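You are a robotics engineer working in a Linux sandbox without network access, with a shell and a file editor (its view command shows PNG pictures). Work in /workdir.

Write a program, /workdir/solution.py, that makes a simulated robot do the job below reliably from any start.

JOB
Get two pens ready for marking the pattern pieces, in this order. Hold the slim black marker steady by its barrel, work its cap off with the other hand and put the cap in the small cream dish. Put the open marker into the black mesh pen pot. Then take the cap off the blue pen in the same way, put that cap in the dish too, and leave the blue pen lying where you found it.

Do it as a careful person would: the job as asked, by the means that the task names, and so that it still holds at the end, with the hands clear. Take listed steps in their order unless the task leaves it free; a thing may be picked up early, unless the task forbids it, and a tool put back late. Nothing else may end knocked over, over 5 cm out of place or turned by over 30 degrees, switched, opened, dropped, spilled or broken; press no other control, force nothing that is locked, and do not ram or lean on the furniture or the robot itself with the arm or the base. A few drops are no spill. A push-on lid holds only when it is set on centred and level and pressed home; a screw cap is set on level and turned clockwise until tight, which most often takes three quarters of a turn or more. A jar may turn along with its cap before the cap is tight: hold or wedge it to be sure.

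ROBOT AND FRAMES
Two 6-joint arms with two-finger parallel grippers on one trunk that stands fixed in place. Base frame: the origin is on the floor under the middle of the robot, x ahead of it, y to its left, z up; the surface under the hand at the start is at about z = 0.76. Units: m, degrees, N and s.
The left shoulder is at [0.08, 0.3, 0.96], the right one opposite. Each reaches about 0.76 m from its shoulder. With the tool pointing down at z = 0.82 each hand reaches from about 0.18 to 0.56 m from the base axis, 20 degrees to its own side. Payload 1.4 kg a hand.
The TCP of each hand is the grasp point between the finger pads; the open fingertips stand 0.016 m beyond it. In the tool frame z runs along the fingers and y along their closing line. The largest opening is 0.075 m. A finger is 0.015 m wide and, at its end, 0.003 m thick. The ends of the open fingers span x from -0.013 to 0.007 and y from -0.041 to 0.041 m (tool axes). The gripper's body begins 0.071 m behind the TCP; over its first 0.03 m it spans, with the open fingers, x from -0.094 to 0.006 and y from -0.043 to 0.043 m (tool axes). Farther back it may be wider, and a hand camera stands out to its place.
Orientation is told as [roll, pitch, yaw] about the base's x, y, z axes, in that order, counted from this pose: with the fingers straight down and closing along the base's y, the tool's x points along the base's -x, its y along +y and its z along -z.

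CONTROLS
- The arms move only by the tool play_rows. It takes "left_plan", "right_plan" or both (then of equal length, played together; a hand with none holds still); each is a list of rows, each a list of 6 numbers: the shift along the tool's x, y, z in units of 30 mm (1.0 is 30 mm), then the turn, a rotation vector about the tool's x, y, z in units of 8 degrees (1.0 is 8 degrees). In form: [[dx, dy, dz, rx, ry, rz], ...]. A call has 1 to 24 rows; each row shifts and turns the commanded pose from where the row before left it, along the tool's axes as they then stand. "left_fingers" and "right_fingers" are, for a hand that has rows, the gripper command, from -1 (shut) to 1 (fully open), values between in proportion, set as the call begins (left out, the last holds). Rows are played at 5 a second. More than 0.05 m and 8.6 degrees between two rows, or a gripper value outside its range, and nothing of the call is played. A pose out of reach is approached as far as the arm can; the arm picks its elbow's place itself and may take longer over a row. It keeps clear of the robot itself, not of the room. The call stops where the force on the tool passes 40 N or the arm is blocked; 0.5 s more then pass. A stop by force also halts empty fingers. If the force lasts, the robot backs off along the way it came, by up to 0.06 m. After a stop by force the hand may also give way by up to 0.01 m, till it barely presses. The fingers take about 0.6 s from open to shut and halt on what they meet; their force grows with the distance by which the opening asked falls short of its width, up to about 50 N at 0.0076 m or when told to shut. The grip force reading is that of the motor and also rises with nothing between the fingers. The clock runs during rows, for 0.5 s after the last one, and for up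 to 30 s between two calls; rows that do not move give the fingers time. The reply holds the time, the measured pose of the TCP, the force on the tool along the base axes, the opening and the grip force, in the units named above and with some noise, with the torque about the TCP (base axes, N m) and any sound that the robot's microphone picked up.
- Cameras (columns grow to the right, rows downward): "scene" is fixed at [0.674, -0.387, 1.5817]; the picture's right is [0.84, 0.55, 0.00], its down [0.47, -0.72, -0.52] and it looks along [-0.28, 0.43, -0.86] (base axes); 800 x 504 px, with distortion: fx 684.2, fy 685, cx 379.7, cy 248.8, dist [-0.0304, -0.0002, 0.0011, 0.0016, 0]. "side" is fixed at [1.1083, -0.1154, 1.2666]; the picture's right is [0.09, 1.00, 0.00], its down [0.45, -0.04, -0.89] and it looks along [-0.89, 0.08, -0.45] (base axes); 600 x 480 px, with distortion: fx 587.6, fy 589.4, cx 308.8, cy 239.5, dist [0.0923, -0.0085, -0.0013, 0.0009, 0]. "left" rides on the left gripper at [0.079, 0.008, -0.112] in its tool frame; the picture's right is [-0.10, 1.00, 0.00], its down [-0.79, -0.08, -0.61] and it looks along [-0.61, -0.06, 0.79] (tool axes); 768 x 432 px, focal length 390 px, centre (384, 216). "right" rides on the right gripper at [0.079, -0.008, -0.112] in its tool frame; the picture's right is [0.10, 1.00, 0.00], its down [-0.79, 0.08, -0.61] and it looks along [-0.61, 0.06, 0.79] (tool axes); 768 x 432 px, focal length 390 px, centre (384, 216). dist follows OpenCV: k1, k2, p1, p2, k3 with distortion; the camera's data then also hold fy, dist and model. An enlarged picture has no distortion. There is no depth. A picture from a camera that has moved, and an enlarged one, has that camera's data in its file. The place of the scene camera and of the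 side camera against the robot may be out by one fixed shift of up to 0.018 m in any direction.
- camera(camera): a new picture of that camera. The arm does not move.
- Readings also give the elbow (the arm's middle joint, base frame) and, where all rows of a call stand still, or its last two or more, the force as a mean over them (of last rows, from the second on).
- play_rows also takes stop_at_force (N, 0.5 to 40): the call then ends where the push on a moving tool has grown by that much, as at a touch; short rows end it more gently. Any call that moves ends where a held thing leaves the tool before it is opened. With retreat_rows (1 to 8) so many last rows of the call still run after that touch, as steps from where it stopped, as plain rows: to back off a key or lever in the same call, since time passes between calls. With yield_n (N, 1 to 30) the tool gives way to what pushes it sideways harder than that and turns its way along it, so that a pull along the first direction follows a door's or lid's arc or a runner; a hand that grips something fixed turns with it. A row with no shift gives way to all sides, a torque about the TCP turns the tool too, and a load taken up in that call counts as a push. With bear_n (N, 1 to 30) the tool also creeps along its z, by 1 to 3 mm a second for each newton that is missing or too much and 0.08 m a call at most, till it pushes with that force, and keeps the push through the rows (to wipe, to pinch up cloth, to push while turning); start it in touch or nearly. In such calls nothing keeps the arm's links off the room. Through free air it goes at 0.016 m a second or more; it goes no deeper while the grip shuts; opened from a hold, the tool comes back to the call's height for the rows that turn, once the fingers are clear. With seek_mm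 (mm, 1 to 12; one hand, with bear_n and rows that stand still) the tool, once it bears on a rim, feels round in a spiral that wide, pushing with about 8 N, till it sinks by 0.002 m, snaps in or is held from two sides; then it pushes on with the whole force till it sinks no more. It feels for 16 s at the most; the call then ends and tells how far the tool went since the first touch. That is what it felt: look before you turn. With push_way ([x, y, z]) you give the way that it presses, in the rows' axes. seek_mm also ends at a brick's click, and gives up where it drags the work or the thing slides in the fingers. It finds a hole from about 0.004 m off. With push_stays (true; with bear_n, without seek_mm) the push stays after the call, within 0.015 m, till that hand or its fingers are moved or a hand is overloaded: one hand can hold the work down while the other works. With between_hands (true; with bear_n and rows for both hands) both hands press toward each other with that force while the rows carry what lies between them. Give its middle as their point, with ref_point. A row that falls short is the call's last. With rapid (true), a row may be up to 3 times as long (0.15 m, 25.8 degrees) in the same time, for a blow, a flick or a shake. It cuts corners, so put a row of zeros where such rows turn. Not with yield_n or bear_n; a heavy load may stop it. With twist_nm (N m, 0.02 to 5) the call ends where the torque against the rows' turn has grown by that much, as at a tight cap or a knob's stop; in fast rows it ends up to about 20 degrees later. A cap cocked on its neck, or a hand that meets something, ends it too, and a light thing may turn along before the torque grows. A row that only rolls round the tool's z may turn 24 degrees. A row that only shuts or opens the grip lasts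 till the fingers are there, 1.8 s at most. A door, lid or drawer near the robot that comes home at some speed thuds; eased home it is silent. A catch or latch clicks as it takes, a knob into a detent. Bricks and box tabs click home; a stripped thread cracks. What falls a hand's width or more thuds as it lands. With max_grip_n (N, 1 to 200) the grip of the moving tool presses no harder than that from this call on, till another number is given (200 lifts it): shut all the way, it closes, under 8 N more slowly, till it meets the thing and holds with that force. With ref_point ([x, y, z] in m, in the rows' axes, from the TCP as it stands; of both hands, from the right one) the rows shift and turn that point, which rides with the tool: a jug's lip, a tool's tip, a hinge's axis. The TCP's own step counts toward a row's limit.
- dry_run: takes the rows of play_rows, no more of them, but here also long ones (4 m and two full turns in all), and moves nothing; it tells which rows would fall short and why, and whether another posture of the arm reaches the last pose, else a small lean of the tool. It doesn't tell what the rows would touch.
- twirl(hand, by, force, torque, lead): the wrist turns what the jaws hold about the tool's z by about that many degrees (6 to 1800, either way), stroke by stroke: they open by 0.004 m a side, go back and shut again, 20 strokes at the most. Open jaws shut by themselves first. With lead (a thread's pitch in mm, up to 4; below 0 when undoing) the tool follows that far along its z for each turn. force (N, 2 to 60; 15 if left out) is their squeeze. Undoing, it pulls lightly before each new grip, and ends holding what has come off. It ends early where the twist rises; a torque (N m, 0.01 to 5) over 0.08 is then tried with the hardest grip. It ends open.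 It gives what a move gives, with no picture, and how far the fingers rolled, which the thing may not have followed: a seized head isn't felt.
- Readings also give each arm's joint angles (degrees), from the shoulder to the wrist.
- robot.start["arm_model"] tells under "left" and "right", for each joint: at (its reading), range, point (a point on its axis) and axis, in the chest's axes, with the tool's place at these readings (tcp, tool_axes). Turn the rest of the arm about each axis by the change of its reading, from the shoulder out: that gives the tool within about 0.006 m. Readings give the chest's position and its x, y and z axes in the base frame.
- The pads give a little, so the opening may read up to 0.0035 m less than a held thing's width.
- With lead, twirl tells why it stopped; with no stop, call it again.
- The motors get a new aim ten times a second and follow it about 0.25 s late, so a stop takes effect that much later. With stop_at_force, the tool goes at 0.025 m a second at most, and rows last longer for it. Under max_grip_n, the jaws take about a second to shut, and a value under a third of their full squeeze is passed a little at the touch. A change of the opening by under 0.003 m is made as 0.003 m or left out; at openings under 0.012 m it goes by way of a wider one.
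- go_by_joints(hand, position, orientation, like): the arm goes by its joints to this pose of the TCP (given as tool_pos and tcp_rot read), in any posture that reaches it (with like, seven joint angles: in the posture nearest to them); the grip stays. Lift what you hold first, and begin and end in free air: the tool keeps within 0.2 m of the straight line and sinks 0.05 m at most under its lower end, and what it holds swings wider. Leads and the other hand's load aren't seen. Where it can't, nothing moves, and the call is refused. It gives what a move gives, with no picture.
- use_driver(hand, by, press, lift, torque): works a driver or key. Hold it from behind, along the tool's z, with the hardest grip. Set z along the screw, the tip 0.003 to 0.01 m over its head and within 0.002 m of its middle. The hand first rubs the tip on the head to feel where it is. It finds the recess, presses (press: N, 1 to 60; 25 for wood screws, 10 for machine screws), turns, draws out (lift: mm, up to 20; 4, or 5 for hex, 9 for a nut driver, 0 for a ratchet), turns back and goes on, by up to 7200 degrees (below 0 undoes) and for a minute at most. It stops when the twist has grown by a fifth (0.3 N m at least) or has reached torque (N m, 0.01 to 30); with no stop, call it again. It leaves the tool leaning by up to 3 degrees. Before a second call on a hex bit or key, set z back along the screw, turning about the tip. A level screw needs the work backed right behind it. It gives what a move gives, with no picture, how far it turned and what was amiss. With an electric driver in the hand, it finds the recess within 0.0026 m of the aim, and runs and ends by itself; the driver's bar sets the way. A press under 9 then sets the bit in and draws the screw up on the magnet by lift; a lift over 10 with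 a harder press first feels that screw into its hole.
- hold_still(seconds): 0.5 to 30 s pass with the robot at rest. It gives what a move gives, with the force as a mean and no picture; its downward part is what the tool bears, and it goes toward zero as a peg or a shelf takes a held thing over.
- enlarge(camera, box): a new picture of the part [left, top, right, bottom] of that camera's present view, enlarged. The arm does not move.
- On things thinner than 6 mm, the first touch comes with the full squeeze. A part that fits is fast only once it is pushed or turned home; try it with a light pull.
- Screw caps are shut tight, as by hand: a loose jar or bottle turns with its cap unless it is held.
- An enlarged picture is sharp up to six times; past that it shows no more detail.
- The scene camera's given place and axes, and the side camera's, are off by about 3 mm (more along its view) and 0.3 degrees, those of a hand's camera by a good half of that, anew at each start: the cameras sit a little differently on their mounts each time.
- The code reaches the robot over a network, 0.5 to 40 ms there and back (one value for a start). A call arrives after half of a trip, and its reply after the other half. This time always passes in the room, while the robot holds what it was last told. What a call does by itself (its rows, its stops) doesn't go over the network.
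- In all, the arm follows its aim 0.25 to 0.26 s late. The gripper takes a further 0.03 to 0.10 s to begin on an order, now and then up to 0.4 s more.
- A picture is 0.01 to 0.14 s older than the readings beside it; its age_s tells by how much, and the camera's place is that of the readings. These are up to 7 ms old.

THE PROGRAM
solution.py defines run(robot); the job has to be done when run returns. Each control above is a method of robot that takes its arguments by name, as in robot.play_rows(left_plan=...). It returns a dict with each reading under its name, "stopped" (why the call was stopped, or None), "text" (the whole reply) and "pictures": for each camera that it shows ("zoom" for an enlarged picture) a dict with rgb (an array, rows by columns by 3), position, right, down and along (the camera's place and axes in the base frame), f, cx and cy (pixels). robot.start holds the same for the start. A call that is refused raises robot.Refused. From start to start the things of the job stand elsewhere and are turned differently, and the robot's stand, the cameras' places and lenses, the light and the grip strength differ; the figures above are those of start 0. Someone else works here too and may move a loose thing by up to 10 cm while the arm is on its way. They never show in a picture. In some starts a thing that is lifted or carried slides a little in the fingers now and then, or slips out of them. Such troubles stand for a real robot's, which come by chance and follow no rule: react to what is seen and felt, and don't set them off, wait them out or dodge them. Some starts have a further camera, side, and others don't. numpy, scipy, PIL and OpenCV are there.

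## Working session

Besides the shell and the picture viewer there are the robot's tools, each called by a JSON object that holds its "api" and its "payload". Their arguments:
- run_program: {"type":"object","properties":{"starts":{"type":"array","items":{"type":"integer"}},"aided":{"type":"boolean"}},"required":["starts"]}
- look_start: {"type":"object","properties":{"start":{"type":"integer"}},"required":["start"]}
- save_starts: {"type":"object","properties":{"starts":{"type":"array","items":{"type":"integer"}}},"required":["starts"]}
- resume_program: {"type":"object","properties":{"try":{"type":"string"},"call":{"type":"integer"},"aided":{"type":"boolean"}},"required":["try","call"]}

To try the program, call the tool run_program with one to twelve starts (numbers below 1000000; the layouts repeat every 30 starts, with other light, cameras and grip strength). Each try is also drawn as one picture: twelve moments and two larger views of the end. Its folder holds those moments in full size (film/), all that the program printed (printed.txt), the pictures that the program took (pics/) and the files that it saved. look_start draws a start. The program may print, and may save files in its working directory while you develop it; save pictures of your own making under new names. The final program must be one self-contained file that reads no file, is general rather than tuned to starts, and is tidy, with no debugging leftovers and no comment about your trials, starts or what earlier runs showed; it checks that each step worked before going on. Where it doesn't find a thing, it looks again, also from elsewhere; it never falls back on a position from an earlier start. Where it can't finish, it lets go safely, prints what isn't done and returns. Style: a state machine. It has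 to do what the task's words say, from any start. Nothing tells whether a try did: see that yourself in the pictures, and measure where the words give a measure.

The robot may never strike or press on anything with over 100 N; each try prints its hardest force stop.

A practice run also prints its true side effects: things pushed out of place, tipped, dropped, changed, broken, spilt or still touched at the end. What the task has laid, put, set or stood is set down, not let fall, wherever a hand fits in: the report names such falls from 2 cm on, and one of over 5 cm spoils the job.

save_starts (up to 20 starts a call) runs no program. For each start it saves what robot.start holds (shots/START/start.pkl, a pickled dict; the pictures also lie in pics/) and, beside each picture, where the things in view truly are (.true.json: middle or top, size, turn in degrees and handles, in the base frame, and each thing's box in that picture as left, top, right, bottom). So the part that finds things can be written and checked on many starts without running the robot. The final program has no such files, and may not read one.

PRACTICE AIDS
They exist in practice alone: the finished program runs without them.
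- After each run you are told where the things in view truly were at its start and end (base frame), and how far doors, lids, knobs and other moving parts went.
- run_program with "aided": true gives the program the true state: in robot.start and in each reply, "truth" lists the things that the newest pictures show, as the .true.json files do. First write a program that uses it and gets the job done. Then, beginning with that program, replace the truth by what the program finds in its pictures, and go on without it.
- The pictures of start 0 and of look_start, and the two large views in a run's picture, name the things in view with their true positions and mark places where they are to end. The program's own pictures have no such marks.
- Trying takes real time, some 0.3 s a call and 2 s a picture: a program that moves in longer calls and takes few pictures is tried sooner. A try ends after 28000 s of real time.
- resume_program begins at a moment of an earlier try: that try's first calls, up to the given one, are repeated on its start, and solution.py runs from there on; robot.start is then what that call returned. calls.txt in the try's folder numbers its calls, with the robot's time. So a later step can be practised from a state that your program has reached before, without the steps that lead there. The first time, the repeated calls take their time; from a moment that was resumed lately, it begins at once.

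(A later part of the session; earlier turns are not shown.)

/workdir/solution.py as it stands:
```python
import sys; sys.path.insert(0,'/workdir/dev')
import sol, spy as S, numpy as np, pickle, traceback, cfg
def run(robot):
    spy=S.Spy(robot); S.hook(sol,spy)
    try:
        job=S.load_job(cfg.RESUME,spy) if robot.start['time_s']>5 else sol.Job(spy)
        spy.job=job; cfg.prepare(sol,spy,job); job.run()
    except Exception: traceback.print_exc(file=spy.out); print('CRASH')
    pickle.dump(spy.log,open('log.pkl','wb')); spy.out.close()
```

{"api": "run_program", "payload": {"starts": [109,110,111,112,113,114,115,118,119,132], "aided": true}}

```text
start 109: the program ran to its end; ended at 359 s after 242 calls; force stops 0; side effects: none; picture: runs/032_start109/film.png
truly, at the start (base frame, m): pattern marker middle [0.587, 0.116, 0.766], turned -135.0 degrees; button dish middle [0.441, -0.011, 0.776], turned 128.0 degrees; pen pot middle [0.612, -0.007, 0.809], turned 48.0 degrees; blue fabric pen middle [0.512, -0.149, 0.766], turned -135.0 degrees; pen cap middle [0.551, -0.191, 0.766], turned -135.0 degrees; red fabric pen middle [0.586, -0.245, 0.766], turned -128.0 degrees; pen cap middle [0.544, 0.155, 0.766], turned -135.0 degrees; pen cap middle [0.629, -0.283, 0.766], turned -128.0 degrees; pocket welt piece middle [0.672, -0.205, 0.761], its own corners [[0.644, -0.106, 0.76], [0.573, -0.177, 0.76], [0.7, -0.304, 0.761], [0.771, -0.233, 0.76]], 100% lying open; spray button middle [0.247, -0.615, 0.877], slid to -0.0 (shut 0.0, open 0.005); steam slider middle [0.266, -0.623, 0.866], slid to 0.0 (shut 0.0, open 0.01); fill flap middle [0.283, -0.633, 0.857], turned to -0.0 degrees (shut 0.0, open 120.0); steam shot button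 middle [0.242, -0.63, 0.877], slid to -0.0 (shut 0.0, open 0.005); heat dial middle [0.205, -0.612, 0.836], turned to 0.0 degrees (shut 0.0, open 270.0); steam iron middle [0.212, -0.614, 0.829], turned 164.0 degrees; interfacing offcut middle [0.544, -0.634, 0.766], its own corners [[0.537, -0.597, 0.766], [0.483, -0.653, 0.767], [0.559, -0.661, 0.766], [0.619, -0.645, 0.766]], 100% lying open
truly, at the end (base frame, m): pattern marker middle [0.555, 0.03, 0.82], turned 132.0 degrees; button dish middle [0.441, -0.011, 0.776], turned 128.0 degrees; pen pot middle [0.562, 0.03, 0.809], turned 48.0 degrees; blue fabric pen middle [0.518, -0.142, 0.765], turned -138.0 degrees; red fabric pen middle [0.586, -0.245, 0.766], turned -128.0 degrees; pen cap middle [0.629, -0.283, 0.766], turned -128.0 degrees; pen cap middle [0.438, -0.016, 0.78], turned -11.0 degrees; pocket welt piece middle [0.672, -0.205, 0.761], its own corners [[0.644, -0.106, 0.76], [0.573, -0.177, 0.76], [0.7, -0.304, 0.761], [0.771, -0.233, 0.76]], 100% lying open; pen cap middle [0.44, -0.001, 0.773], turned -109.0 degrees; spray button middle [0.247, -0.615, 0.877], slid to -0.0 (shut 0.0, open 0.005); steam slider middle [0.266, -0.623, 0.866], slid to 0.0 (shut 0.0, open 0.01); fill flap middle [0.283, -0.633, 0.857], turned to -0.0 degrees (shut 0.0, open 120.0); steam shot button middle [0.242, -0.63, 0.877], slid to -0.0 (shut 0.0, open 0.005); heat dial middle [0.205, -0.612, 0.836], turned to 0.0 degrees (shut 0.0, open 270.0); steam iron middle [0.212, -0.614, 0.829], turned 164.0 degrees; interfacing offcut middle [0.544, -0.634, 0.766], its own corners [[0.537, -0.597, 0.766], [0.483, -0.653, 0.767], [0.559, -0.661, 0.766], [0.619, -0.645, 0.766]], 100% lying open
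truly, parts that move: spray button slides from 0 (shut) to 5 (open) mm: -0 at the start, -0 to -0 on the way, -0 at the end; steam slider slides from 0 (shut) to 10 (open) mm: 0 at the start, 0 to 0 on the way, 0 at the end; fill flap turns from 0 (shut) to 120 (open) degrees: -0 at the start, -0 to -0 on the way, -0 at the end; steam shot button slides from 0 (shut) to 5 (open) mm: -0 at the start, -0 to -0 on the way, -0 at the end; heat dial turns from 0 (shut) to 270 (open) degrees: 0 at the start, 0 to 0 on the way, 0 at the end
The job is done.

start 110: the program ran to its end; ended at 361 s after 256 calls; force stops 0; side effects: none; picture: runs/032_start110/film.png
truly, at the start (base frame, m): pattern marker middle [0.587, 0.116, 0.766], turned -135.0 degrees; button dish middle [0.439, 0.074, 0.776], turned 66.0 degrees; pen pot middle [0.546, -0.028, 0.809], turned -87.0 degrees; blue fabric pen middle [0.512, -0.149, 0.766], turned -135.0 degrees; pen cap middle [0.551, -0.191, 0.766], turned -135.0 degrees; red fabric pen middle [0.586, -0.245, 0.766], turned -128.0 degrees; pen cap middle [0.544, 0.155, 0.766], turned -135.0 degrees; pen cap middle [0.629, -0.283, 0.766], turned -128.0 degrees; pocket welt piece middle [0.672, -0.205, 0.761], its own corners [[0.644, -0.106, 0.76], [0.573, -0.177, 0.76], [0.7, -0.304, 0.761], [0.771, -0.233, 0.76]], 100% lying open; fill flap middle [0.283, -0.633, 0.857], turned to -0.0 degrees (shut 0.0, open 120.0); heat dial middle [0.205, -0.612, 0.836], turned to 0.0 degrees (shut 0.0, open 270.0); steam iron middle [0.212, -0.614, 0.829], turned 164.0 degrees
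truly, at the end (base frame, m): pattern marker middle [0.527, -0.031, 0.827], turned 28.0 degrees; button dish middle [0.439, 0.074, 0.776], turned 66.0 degrees; pen pot middle [0.547, -0.028, 0.809], turned -87.0 degrees; blue fabric pen middle [0.515, -0.144, 0.765], turned -138.0 degrees; red fabric pen middle [0.586, -0.245, 0.766], turned -128.0 degrees; pen cap middle [0.441, 0.085, 0.773], turned -102.0 degrees; pen cap middle [0.629, -0.283, 0.766], turned -128.0 degrees; pen cap middle [0.431, 0.058, 0.773], turned -81.0 degrees; pocket welt piece middle [0.672, -0.205, 0.761], its own corners [[0.644, -0.106, 0.76], [0.573, -0.177, 0.76], [0.7, -0.304, 0.761], [0.771, -0.233, 0.76]], 100% lying open; fill flap middle [0.283, -0.633, 0.857], turned to -0.0 degrees (shut 0.0, open 120.0); heat dial middle [0.205, -0.612, 0.836], turned to 0.0 degrees (shut 0.0, open 270.0); steam iron middle [0.212, -0.614, 0.829], turned 164.0 degrees; interfacing offcut middle [0.544, -0.634, 0.766], its own corners [[0.537, -0.597, 0.766], [0.483, -0.653, 0.767], [0.559, -0.661, 0.766], [0.619, -0.645, 0.766]], 100% lying open
truly, parts that move: fill flap turns from 0 (shut) to 120 (open) degrees: -0 at the start, -0 to -0 on the way, -0 at the end; heat dial turns from 0 (shut) to 270 (open) degrees: 0 at the start, 0 to 0 on the way, 0 at the end; spray button slides from 0 (shut) to 5 (open) mm: -0 at the start, -0 to -0 on the way, -0 at the end; steam slider slides from 0 (shut) to 10 (open) mm: 0 at the start, 0 to 0 on the way, 0 at the end; steam shot button slides from 0 (shut) to 5 (open) mm: -0 at the start, -0 to -0 on the way, -0 at the end
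The job is done.

start 111: the program ran to its end; ended at 359 s after 246 calls; force stops 0; side effects: none; picture: runs/032_start111/film.png
truly, at the start (base frame, m): pattern marker middle [0.551, 0.081, 0.766], turned -135.0 degrees; button dish middle [0.449, -0.009, 0.776], turned -151.0 degrees; pen pot middle [0.526, -0.132, 0.809], turned 132.0 degrees; blue fabric pen middle [0.477, -0.184, 0.766], turned -135.0 degrees; pen cap middle [0.516, -0.227, 0.766], turned -135.0 degrees; red fabric pen middle [0.55, -0.28, 0.766], turned -128.0 degrees; pen cap middle [0.594, -0.318, 0.766], turned -128.0 degrees; pen cap middle [0.509, 0.12, 0.766], turned -135.0 degrees; pocket welt piece middle [0.636, -0.24, 0.761], its own corners [[0.608, -0.142, 0.76], [0.538, -0.212, 0.76], [0.665, -0.339, 0.761], [0.735, -0.269, 0.76]], 100% lying open; fill flap middle [0.247, -0.669, 0.857], turned to -0.0 degrees (shut 0.0, open 120.0); interfacing offcut middle [0.508, -0.67, 0.766], its own corners [[0.502, -0.633, 0.766], [0.448, -0.688, 0.767], [0.524, -0.696, 0.766], [0.584, -0.68, 0.766]], 100% lying open; steam iron middle [0.177, -0.649, 0.829], turned 164.0 degrees
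truly, at the end (base frame, m): pattern marker middle [0.588, -0.072, 0.82], turned -96.0 degrees; button dish middle [0.449, -0.01, 0.776], turned -150.0 degrees; pen pot middle [0.591, -0.068, 0.809], turned 131.0 degrees; blue fabric pen middle [0.486, -0.173, 0.765], turned -137.0 degrees; red fabric pen middle [0.55, -0.28, 0.766], turned -128.0 degrees; pen cap middle [0.594, -0.318, 0.766], turned -128.0 degrees; pocket welt piece middle [0.636, -0.24, 0.761], its own corners [[0.608, -0.142, 0.76], [0.538, -0.212, 0.76], [0.665, -0.339, 0.761], [0.735, -0.269, 0.76]], 100% lying open; pen cap middle [0.441, -0.025, 0.773], turned -132.0 degrees; pen cap middle [0.454, -0.002, 0.773], turned -108.0 degrees; fill flap middle [0.247, -0.669, 0.857], turned to -0.0 degrees (shut 0.0, open 120.0); interfacing offcut middle [0.508, -0.67, 0.766], its own corners [[0.502, -0.633, 0.766], [0.448, -0.688, 0.767], [0.524, -0.696, 0.766], [0.584, -0.68, 0.766]], 100% lying open; steam iron middle [0.177, -0.649, 0.829], turned 164.0 degrees
truly, parts that move: fill flap turns from 0 (shut) to 120 (open) degrees: -0 at the start, -0 to -0 on the way, -0 at the end; steam slider slides from 0 (shut) to 10 (open) mm: 0 at the start, 0 to 0 on the way, 0 at the end; spray button slides from 0 (shut) to 5 (open) mm: -0 at the start, -0 to -0 on the way, -0 at the end; heat dial turns from 0 (shut) to 270 (open) degrees: 0 at the start, 0 to 0 on the way, 0 at the end
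The job is done.

start 112: the program ran to its end; ended at 324 s after 230 calls; force stops 0; side effects: none; picture: runs/032_start112/film.png
truly, at the start (base frame, m): pattern marker middle [0.622, 0.081, 0.766], turned -135.0 degrees; button dish middle [0.502, 0.057, 0.776], turned 45.0 degrees; pen pot middle [0.566, -0.082, 0.809], turned 89.0 degrees; blue fabric pen middle [0.548, -0.184, 0.766], turned -135.0 degrees; pen cap middle [0.587, -0.227, 0.766], turned -135.0 degrees; red fabric pen middle [0.621, -0.28, 0.766], turned -128.0 degrees; pen cap middle [0.579, 0.12, 0.766], turned -135.0 degrees; pen cap middle [0.665, -0.318, 0.766], turned -128.0 degrees; pocket welt piece middle [0.707, -0.24, 0.761], its own corners [[0.679, -0.142, 0.76], [0.608, -0.212, 0.76], [0.735, -0.339, 0.761], [0.806, -0.269, 0.76]], 100% lying open; steam iron middle [0.247, -0.649, 0.829], turned 164.0 degrees; interfacing offcut middle [0.579, -0.67, 0.766], its own corners [[0.573, -0.633, 0.766], [0.519, -0.688, 0.767], [0.595, -0.696, 0.766], [0.655, -0.68, 0.766]], 100% lying open
truly, at the end (base frame, m): pattern marker middle [0.564, -0.084, 0.819], turned -52.0 degrees; button dish middle [0.501, 0.058, 0.776], turned 46.0 degrees; pen pot middle [0.567, -0.081, 0.809], turned 90.0 degrees; blue fabric pen middle [0.547, -0.18, 0.765], turned -137.0 degrees; red fabric pen middle [0.621, -0.28, 0.766], turned -128.0 degrees; pen cap middle [0.665, -0.318, 0.766], turned -128.0 degrees; pen cap middle [0.501, 0.065, 0.773], turned 81.0 degrees; pen cap middle [0.499, 0.038, 0.775], turned 163.0 degrees; pocket welt piece middle [0.707, -0.24, 0.761], its own corners [[0.679, -0.142, 0.76], [0.608, -0.212, 0.76], [0.735, -0.339, 0.761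], [0.806, -0.269, 0.76]], 100% lying open; heat dial middle [0.241, -0.647, 0.836], turned to 0.0 degrees (shut 0.0, open 270.0); steam iron middle [0.247, -0.649, 0.829], turned 164.0 degrees; interfacing offcut middle [0.579, -0.67, 0.766], its own corners [[0.573, -0.633, 0.766], [0.519, -0.688, 0.767], [0.595, -0.696, 0.766], [0.655, -0.68, 0.766]], 100% lying open
truly, parts that move: spray button slides from 0 (shut) to 5 (open) mm: -0 at the start, -0 to -0 on the way, -0 at the end; steam slider slides from 0 (shut) to 10 (open) mm: 0 at the start, 0 to 0 on the way, 0 at the end; fill flap turns from 0 (shut) to 120 (open) degrees: -0 at the start, -0 to -0 on the way, -0 at the end; heat dial turns from 0 (shut) to 270 (open) degrees: 0 at the start, 0 to 0 on the way, 0 at the end
The job is done.

start 113: the program ran to its end; ended at 396 s after 277 calls; force stops 0; side effects: none; picture: runs/032_start113/film.png
truly, at the start (base frame, m): pattern marker middle [0.622, 0.152, 0.766], turned -135.0 degrees; button dish middle [0.45, 0.096, 0.776], turned 110.0 degrees; pen pot middle [0.606, -0.029, 0.809], turned -106.0 degrees; blue fabric pen middle [0.548, -0.113, 0.766], turned -135.0 degrees; pen cap middle [0.579, 0.191, 0.766], turned -135.0 degrees; pen cap middle [0.587, -0.156, 0.766], turned -135.0 degrees; red fabric pen middle [0.621, -0.209, 0.766], turned -128.0 degrees; pen cap middle [0.665, -0.247, 0.766], turned -128.0 degrees; pocket welt piece middle [0.707, -0.17, 0.761], its own corners [[0.679, -0.071, 0.76], [0.608, -0.141, 0.76], [0.735, -0.269, 0.761], [0.806, -0.198, 0.76]], 100% lying open; interfacing offcut middle [0.579, -0.599, 0.766], its own corners [[0.573, -0.562, 0.766], [0.519, -0.618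, 0.767], [0.595, -0.625, 0.766], [0.655, -0.61, 0.766]], 100% lying open
truly, at the end (base frame, m): pattern marker middle [0.605, -0.033, 0.82], turned 134.0 degrees; button dish middle [0.45, 0.098, 0.776], turned 110.0 degrees; pen pot middle [0.608, -0.028, 0.809], turned -105.0 degrees; blue fabric pen middle [0.554, -0.113, 0.765], turned -138.0 degrees; pen cap middle [0.449, 0.107, 0.773], turned -107.0 degrees; red fabric pen middle [0.621, -0.209, 0.766], turned -128.0 degrees; pen cap middle [0.448, 0.076, 0.773], turned -90.0 degrees; pen cap middle [0.665, -0.247, 0.766], turned -128.0 degrees; pocket welt piece middle [0.707, -0.17, 0.761], its own corners [[0.679, -0.071, 0.76], [0.608, -0.141, 0.76], [0.735, -0.269, 0.761], [0.806, -0.198, 0.76]], 100% lying open; interfacing offcut middle [0.579, -0.599, 0.766], its own corners [[0.573, -0.562, 0.766], [0.519, -0.618, 0.767], [0.595, -0.625, 0.766], [0.655, -0.61, 0.766]], 100% lying open
truly, parts that move: spray button slides from 0 (shut) to 5 (open) mm: -0 at the start, -0 to -0 on the way, -0 at the end; steam slider slides from 0 (shut) to 10 (open) mm: 0 at the start, 0 to 0 on the way, 0 at the end; fill flap turns from 0 (shut) to 120 (open) degrees: -0 at the start, -0 to -0 on the way, -0 at the end; heat dial turns from 0 (shut) to 270 (open) degrees: 0 at the start, 0 to 0 on the way, 0 at the end
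Setback in FETCH_PEN: a move ended early: stopped in row 7 (right hand): the held thing left the tool; the commanded pose is now the measured one
The job is done.

start 114: the program ran to its end; ended at 337 s after 232 calls; force stops 0; side effects: none; picture: runs/032_start114/film.png
truly, at the start (base frame, m): pattern marker middle [0.622, 0.152, 0.766], turned -135.0 degrees; button dish middle [0.479, 0.124, 0.776], turned -89.0 degrees; pen pot middle [0.595, 0.037, 0.809], turned -35.0 degrees; blue fabric pen middle [0.548, -0.113, 0.766], turned -135.0 degrees; pen cap middle [0.579, 0.191, 0.766], turned -135.0 degrees; red fabric pen middle [0.621, -0.209, 0.766], turned -128.0 degrees; pen cap middle [0.587, -0.156, 0.766], turned -135.0 degrees; pen cap middle [0.665, -0.247, 0.766], turned -128.0 degrees; heat dial middle [0.241, -0.576, 0.836], turned to 0.0 degrees (shut 0.0, open 270.0); steam iron middle [0.247, -0.578, 0.829], turned 164.0 degrees; pocket welt piece middle [0.707, -0.17, 0.761], its own corners [[0.679, -0.071, 0.76], [0.608, -0.141, 0.76], [0.735, -0.269, 0.761], [0.806, -0.198, 0.76]], 100% lying open; interfacing offcut middle [0.579, -0.599, 0.766], its own corners [[0.573, -0.562, 0.766], [0.519, -0.618, 0.767], [0.595, -0.625, 0.766], [0.655, -0.61, 0.766]], 100% lying open
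truly, at the end (base frame, m): pattern marker middle [0.586, 0.037, 0.82], turned -70.0 degrees; button dish middle [0.478, 0.125, 0.776], turned -89.0 degrees; pen pot middle [0.595, 0.038, 0.809], turned -35.0 degrees; blue fabric pen middle [0.553, -0.108, 0.765], turned -137.0 degrees; pen cap middle [0.477, 0.135, 0.773], turned -105.0 degrees; red fabric pen middle [0.621, -0.209, 0.766], turned -128.0 degrees; pen cap middle [0.472, 0.109, 0.773], turned 141.0 degrees; pen cap middle [0.665, -0.247, 0.766], turned -128.0 degrees; pocket welt piece middle [0.707, -0.17, 0.761], its own corners [[0.679, -0.071, 0.76], [0.608, -0.141, 0.76], [0.735, -0.269, 0.761], [0.806, -0.198, 0.76]], 100% lying open; heat dial middle [0.241, -0.576, 0.836], turned to 0.0 degrees (shut 0.0, open 270.0); steam iron middle [0.247, -0.578, 0.829], turned 164.0 degrees; interfacing offcut middle [0.579, -0.599, 0.766], its own corners [[0.573, -0.562, 0.766], [0.519, -0.618, 0.767], [0.595, -0.625, 0.766], [0.655, -0.61, 0.766]], 100% lying open
truly, parts that move: heat dial turns from 0 (shut) to 270 (open) degrees: 0 at the start, 0 to 0 on the way, 0 at the end; self clean button slides from 0 (shut) to 2 (open) mm: -0 at the start, -0 to -0 on the way, -0 at the end; spray button slides from 0 (shut) to 5 (open) mm: -0 at the start, -0 to -0 on the way, -0 at the end; steam slider slides from 0 (shut) to 10 (open) mm: 0 at the start, 0 to 0 on the way, 0 at the end; fill flap turns from 0 (shut) to 120 (open) degrees: -0 at the start, -0 to -0 on the way, -0 at the end
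The job is done.

start 115: the program ran to its end; ended at 345 s after 240 calls; force stops 0; side effects: none; picture: runs/032_start115/film.png
truly, at the start (base frame, m): pattern marker middle [0.587, 0.116, 0.766], turned -135.0 degrees; button dish middle [0.492, 0.04, 0.776], turned 96.0 degrees; pen pot middle [0.595, -0.074, 0.809], turned -99.0 degrees; blue fabric pen middle [0.512, -0.149, 0.766], turned -135.0 degrees; pen cap middle [0.551, -0.191, 0.766], turned -135.0 degrees; red fabric pen middle [0.586, -0.245, 0.766], turned -128.0 degrees; pen cap middle [0.544, 0.155, 0.766], turned -135.0 degrees; pen cap middle [0.629, -0.283, 0.766], turned -128.0 degrees; pocket welt piece middle [0.672, -0.205, 0.761], its own corners [[0.644, -0.106, 0.76], [0.573, -0.177, 0.76], [0.7, -0.304, 0.761], [0.771, -0.233, 0.76]], 100% lying open; steam iron middle [0.212, -0.614, 0.829], turned 164.0 degrees; interfacing offcut middle [0.544, -0.634, 0.766], its own corners [[0.537, -0.597, 0.766], [0.483, -0.653, 0.767], [0.559, -0.661, 0.766], [0.619, -0.645, 0.766]], 100% lying open
truly, at the end (base frame, m): pattern marker middle [0.591, -0.076, 0.82], turned -151.0 degrees; button dish middle [0.492, 0.041, 0.776], turned 96.0 degrees; pen pot middle [0.595, -0.074, 0.809], turned -99.0 degrees; blue fabric pen middle [0.515, -0.143, 0.765], turned -138.0 degrees; red fabric pen middle [0.586, -0.245, 0.766], turned -128.0 degrees; pen cap middle [0.629, -0.283, 0.766], turned -128.0 degrees; pen cap middle [0.498, 0.048, 0.773], turned -110.0 degrees; pocket welt piece middle [0.672, -0.205, 0.761], its own corners [[0.644, -0.106, 0.76], [0.573, -0.177, 0.76], [0.7, -0.304, 0.761], [0.771, -0.233, 0.76]], 100% lying open; pen cap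 middle [0.492, 0.017, 0.773], turned 102.0 degrees; steam iron middle [0.212, -0.614, 0.829], turned 164.0 degrees; interfacing offcut middle [0.544, -0.634, 0.766], its own corners [[0.537, -0.597, 0.766], [0.483, -0.653, 0.767], [0.559, -0.661, 0.766], [0.619, -0.645, 0.766]], 100% lying open
truly, parts that move: spray button slides from 0 (shut) to 5 (open) mm: -0 at the start, -0 to -0 on the way, -0 at the end; steam slider slides from 0 (shut) to 10 (open) mm: 0 at the start, 0 to 0 on the way, 0 at the end; fill flap turns from 0 (shut) to 120 (open) degrees: -0 at the start, -0 to -0 on the way, -0 at the end; heat dial turns from 0 (shut) to 270 (open) degrees: 0 at the start, 0 to 0 on the way, 0 at the end
The job is done.

start 118: the program ran to its end; ended at 418 s after 288 calls; force stops 0; side effects: none; picture: runs/032_start118/film.png
truly, at the start (base frame, m): pattern marker middle [0.551, 0.081, 0.766], turned -135.0 degrees; button dish middle [0.404, 0.025, 0.776], turned -47.0 degrees; pen pot middle [0.55, -0.124, 0.809], turned -140.0 degrees; blue fabric pen middle [0.477, -0.184, 0.766], turned -135.0 degrees; pen cap middle [0.516, -0.227, 0.766], turned -135.0 degrees; red fabric pen middle [0.55, -0.28, 0.766], turned -128.0 degrees; pen cap middle [0.594, -0.318, 0.766], turned -128.0 degrees; pen cap middle [0.509, 0.12, 0.766], turned -135.0 degrees; pocket welt piece middle [0.636, -0.24, 0.761], its own corners [[0.608, -0.142, 0.76], [0.538, -0.212, 0.76], [0.665, -0.339, 0.761], [0.735, -0.269, 0.76]], 100% lying open; steam iron middle [0.177, -0.649, 0.829], turned 164.0 degrees
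truly, at the end (base frame, m): pattern marker middle [0.553, -0.121, 0.82], turned -28.0 degrees; button dish middle [0.406, 0.027, 0.776], turned -47.0 degrees; pen pot middle [0.551, -0.124, 0.809], turned -140.0 degrees; blue fabric pen middle [0.481, -0.181, 0.765], turned -137.0 degrees; red fabric pen middle [0.55, -0.28, 0.766], turned -128.0 degrees; pen cap middle [0.594, -0.318, 0.766], turned -128.0 degrees; pocket welt piece middle [0.636, -0.24, 0.761], its own corners [[0.608, -0.142, 0.76], [0.538, -0.212, 0.76], [0.665, -0.339, 0.761], [0.735, -0.269, 0.76]], 100% lying open; pen cap middle [0.409, 0.034, 0.773], turned 69.0 degrees; pen cap middle [0.393, 0.009, 0.773], turned 50.0 degrees; interfacing offcut middle [0.508, -0.67, 0.766], its own corners [[0.502, -0.633, 0.766], [0.448, -0.688, 0.767], [0.524, -0.696, 0.766], [0.584, -0.68, 0.766]], 100% lying open; heat dial middle [0.17, -0.647, 0.836], turned to 0.0 degrees (shut 0.0, open 270.0); steam iron middle [0.177, -0.649, 0.829], turned 164.0 degrees
truly, parts that move: steam slider slides from 0 (shut) to 10 (open) mm: 0 at the start, 0 to 0 on the way, 0 at the end; spray button slides from 0 (shut) to 5 (open) mm: -0 at the start, -0 to -0 on the way, -0 at the end; fill flap turns from 0 (shut) to 120 (open) degrees: -0 at the start, -0 to -0 on the way, -0 at the end; heat dial turns from 0 (shut) to 270 (open) degrees: 0 at the start, 0 to 0 on the way, 0 at the end
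Setback in JOIN_HANDS: a move ended early: stopped in row 1 (left hand): the held thing left the tool; the commanded pose is now the measured one
The job is done.

start 119: the program ran to its end; ended at 328 s after 229 calls; force stops 0; side effects: none; picture: runs/032_start119/film.png
truly, at the start (base frame, m): pattern marker middle [0.587, 0.116, 0.766], turned -135.0 degrees; button dish middle [0.384, 0.023, 0.776], turned 39.0 degrees; pen pot middle [0.561, 0.006, 0.809], turned 68.0 degrees; blue fabric pen middle [0.512, -0.149, 0.766], turned -135.0 degrees; pen cap middle [0.551, -0.191, 0.766], turned -135.0 degrees; red fabric pen middle [0.586, -0.245, 0.766], turned -128.0 degrees; pen cap middle [0.544, 0.155, 0.766], turned -135.0 degrees; pen cap middle [0.629, -0.283, 0.766], turned -128.0 degrees; pocket welt piece middle [0.672, -0.205, 0.761], its own corners [[0.644, -0.106, 0.76], [0.573, -0.177, 0.76], [0.7, -0.304, 0.761], [0.771, -0.233, 0.76]], 100% lying open; spray button middle [0.247, -0.615, 0.877], slid to -0.0 (shut 0.0, open 0.005); steam slider middle [0.266, -0.623, 0.866], slid to 0.0 (shut 0.0, open 0.01); fill flap middle [0.283, -0.633, 0.857], turned to -0.0 degrees (shut 0.0, open 120.0); steam shot button middle [0.242, -0.63, 0.877], slid to -0.0 (shut 0.0, open 0.005); steam iron middle [0.212, -0.614, 0.829], turned 164.0 degrees; interfacing offcut middle [0.544, -0.634, 0.766], its own corners [[0.537, -0.597, 0.766], [0.483, -0.653, 0.767], [0.559, -0.661, 0.766], [0.619, -0.645, 0.766]], 100% lying open
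truly, at the end (base frame, m): pattern marker middle [0.558, -0.001, 0.82], turned 178.0 degrees; button dish middle [0.384, 0.023, 0.776], turned 39.0 degrees; pen pot middle [0.562, 0.006, 0.809], turned 68.0 degrees; blue fabric pen middle [0.516, -0.138, 0.765], turned -137.0 degrees; red fabric pen middle [0.586, -0.245, 0.766], turned -128.0 degrees; pen cap middle [0.629, -0.283, 0.766], turned -128.0 degrees; pen cap middle [0.393, 0.048, 0.773], turned -110.0 degrees; pen cap middle [0.384, 0.008, 0.773], turned 28.0 degrees; pocket welt piece middle [0.672, -0.205, 0.761], its own corners [[0.644, -0.106, 0.76], [0.573, -0.177, 0.76], [0.7, -0.304, 0.761], [0.771, -0.233, 0.76]], 100% lying open; spray button middle [0.247, -0.615, 0.877], slid to -0.0 (shut 0.0, open 0.005); steam slider middle [0.266, -0.623, 0.866], slid to 0.0 (shut 0.0, open 0.01); fill flap middle [0.283, -0.633, 0.857], turned to -0.0 degrees (shut 0.0, open 120.0); steam shot button middle [0.242, -0.63, 0.877], slid to -0.0 (shut 0.0, open 0.005); steam iron middle [0.212, -0.614, 0.829], turned 164.0 degrees; interfacing offcut middle [0.544, -0.634, 0.766], its own corners [[0.537, -0.597, 0.766], [0.483, -0.653, 0.767], [0.559, -0.661, 0.766], [0.619, -0.645, 0.766]], 100% lying open
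truly, parts that move: spray button slides from 0 (shut) to 5 (open) mm: -0 at the start, -0 to -0 on the way, -0 at the end; steam slider slides from 0 (shut) to 10 (open) mm: 0 at the start, 0 to 0 on the way, 0 at the end; fill flap turns from 0 (shut) to 120 (open) degrees: -0 at the start, -0 to -0 on the way, -0 at the end; steam shot button slides from 0 (shut) to 5 (open) mm: -0 at the start, -0 to -0 on the way, -0 at the end; heat dial turns from 0 (shut) to 270 (open) degrees: 0 at the start, 0 to 0 on the way, 0 at the end
The job is done.

start 132: the program ran to its end; ended at 330 s after 233 calls; force stops 0; side effects: none; picture: runs/032_start132/film.png
truly, at the start (base frame, m): pattern marker middle [0.622, 0.152, 0.766], turned -135.0 degrees; button dish middle [0.508, 0.087, 0.776], turned 113.0 degrees; pen pot middle [0.598, -0.051, 0.809], turned -70.0 degrees; blue fabric pen middle [0.548, -0.113, 0.766], turned -135.0 degrees; pen cap middle [0.579, 0.191, 0.766], turned -135.0 degrees; red fabric pen middle [0.621, -0.209, 0.766], turned -128.0 degrees; pen cap middle [0.587, -0.156, 0.766], turned -135.0 degrees; pen cap middle [0.665, -0.247, 0.766], turned -128.0 degrees; spray button middle [0.282, -0.579, 0.877], slid to -0.0 (shut 0.0, open 0.005); steam slider middle [0.301, -0.588, 0.866], slid to 0.0 (shut 0.0, open 0.01); fill flap middle [0.318, -0.598, 0.857], turned to -0.0 degrees (shut 0.0, open 120.0); steam shot button middle [0.278, -0.595, 0.877], slid to -0.0 (shut 0.0, open 0.005); heat dial middle [0.241, -0.576, 0.836], turned to 0.0 degrees (shut 0.0, open 270.0); steam iron middle [0.247, -0.578, 0.829], turned 164.0 degrees; pocket welt piece middle [0.707, -0.17, 0.761], its own corners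 [[0.679, -0.071, 0.76], [0.608, -0.141, 0.76], [0.735, -0.269, 0.761], [0.806, -0.198, 0.76]], 100% lying open; interfacing offcut middle [0.579, -0.599, 0.766], its own corners [[0.573, -0.562, 0.766], [0.519, -0.618, 0.767], [0.595, -0.625, 0.766], [0.655, -0.61, 0.766]], 100% lying open
truly, at the end (base frame, m): pattern marker middle [0.594, -0.053, 0.82], turned 131.0 degrees; button dish middle [0.499, 0.166, 0.776], turned 117.0 degrees; pen pot middle [0.599, -0.051, 0.809], turned -70.0 degrees; blue fabric pen middle [0.554, -0.111, 0.765], turned -136.0 degrees; pen cap middle [0.503, 0.181, 0.773], turned -99.0 degrees; pen cap middle [0.497, 0.154, 0.773], turned 71.0 degrees; red fabric pen middle [0.621, -0.209, 0.766], turned -128.0 degrees; pen cap middle [0.665, -0.247, 0.766], turned -128.0 degrees; spray button middle [0.282, -0.579, 0.877], slid to -0.0 (shut 0.0, open 0.005); steam slider middle [0.301, -0.588, 0.866], slid to 0.0 (shut 0.0, open 0.01); fill flap middle [0.318, -0.598, 0.857], turned to -0.0 degrees (shut 0.0, open 120.0); steam shot button middle [0.278, -0.595, 0.877], slid to -0.0 (shut 0.0, open 0.005); heat dial middle [0.241, -0.576, 0.836], turned to 0.0 degrees (shut 0.0, open 270.0); steam iron middle [0.247, -0.578, 0.829], turned 164.0 degrees; pocket welt piece middle [0.707, -0.17, 0.761], its own corners [[0.679, -0.071, 0.76], [0.608, -0.141, 0.76], [0.735, -0.269, 0.761], [0.806, -0.198, 0.76]], 100% lying open; interfacing offcut middle [0.579, -0.599, 0.766], its own corners [[0.573, -0.562, 0.766], [0.519, -0.618, 0.767], [0.595, -0.625, 0.766], [0.655, -0.61, 0.766]], 100% lying open
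truly, parts that move: spray button slides from 0 (shut) to 5 (open) mm: -0 at the start, -0 to -0 on the way, -0 at the end; steam slider slides from 0 (shut) to 10 (open) mm: 0 at the start, 0 to 0 on the way, 0 at the end; fill flap turns from 0 (shut) to 120 (open) degrees: -0 at the start, -0 to -0 on the way, -0 at the end; steam shot button slides from 0 (shut) to 5 (open) mm: -0 at the start, -0 to -0 on the way, -0 at the end; heat dial turns from 0 (shut) to 270 (open) degrees: 0 at the start, 0 to 0 on the way, 0 at the end
The job is done.
```

```bash
cd /workdir; cp dev/sol.py dev/final_v3.py; cp dev/sol.py solution.py; md5sum solution.py; python3 dev/sm.py 32 | grep -v "in pot 10.0\|find open black marker 0.[0-8]\|grip \|learn \|red pen\|job is done\|unsettled\|STOP.*left the tool" | cut -c1-110; grep -n -i "start\b\|trial\|debug\|open(\|pickle\|truth" solution.py | grep -v "start +\|start)\|start,\|start =\|- start\|start\[" | head -20; awk 'length>120' solution.py | wc -l
```

```text
64ef325394eea2dfd79133d10c0d0697  solution.py
##### 032_start119
##### 032_start118
  FETCH_PEN [62] shut left 0.0116 tips 2.1 shift [ 4.1 -1. -0.4]
  POT_BARREL [134] find open black marker 0.91 [70.6 53.4 54.4]
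  FETCH_PEN [170] shut left 0.0089 tips 2.9 shift [-2.1 -1.4 -1.1]
  JOIN_HANDS [173] held slide 0.1 pivot 2.8 err [14.3 -3.6 7.2]
  JOIN_HANDS [175] PRINT Setback in JOIN_HANDS: a move ended early: stopped in row 1 (left hand): the held thi
##### 032_start132
  FETCH_PEN [48] MOVED button dish [-9. 79. 0.] 4.0
  DISH_CAP [190] in dish black None
  RETURN_BAR [211] held slide 4.5 pivot -1.5 err [ 5.5 -0.7 2.5]
  RETURN_BAR [220] again open blue pen [ 4.9 -5.5]
##### 032_start110
  POT_BARREL [124] held slide 6.1 pivot -0.6 err [3.6 0.9 4.6]
  DISH_CAP [206] in dish black None
  CHECK_ALL [240] in dish black None
  CHECK_ALL [246] in dish black None
##### 032_start114
##### 032_start115
  FETCH_PEN [65] shut left 0.0115 tips -1.1 shift [ 0.4 -0.1 0.2]
  JOIN_HANDS [77] held slide -2.7 pivot 0.9 err [-6.3 0.5 2.7]
  POT_BARREL [109] held slide 6.3 pivot -0.4 err [-1.2 -0.3 0.7]
##### 032_start111
  SURVEY [26] MOVED pen pot [64. 64. 0.] -1.0
  RETURN_BAR [232] again open blue pen [3.1 5.1]
##### 032_start112
  POT_BARREL [112] held slide 5.2 pivot -0.3 err [4.1 0.6 5.8]
##### 032_start109
  SURVEY [29] MOVED pen pot [-50. 37. 0.] 0.0
  DISH_CAP [191] in dish black None
  DISH_CAP [191] in dish black None
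  DISH_CAP [191] in dish black None
  DISH_CAP [192] let go blue pen's cap ends z [29.4 30.1]
  CHECK_ALL [226] in dish black None
  CHECK_ALL [232] in dish black None
##### 032_start113
  SURVEY [5] find black marker 0.99 [ 1.9 -6.8 -0.1]
  FETCH_PEN [162] PRINT Setback in FETCH_PEN: a move ended early: stopped in row 7 (right hand): the held thin
  RECOVER [167] MOVED blue fabric pen [2. 6. 0.] -4.0
  DISH_CAP [231] in dish black None
0
```

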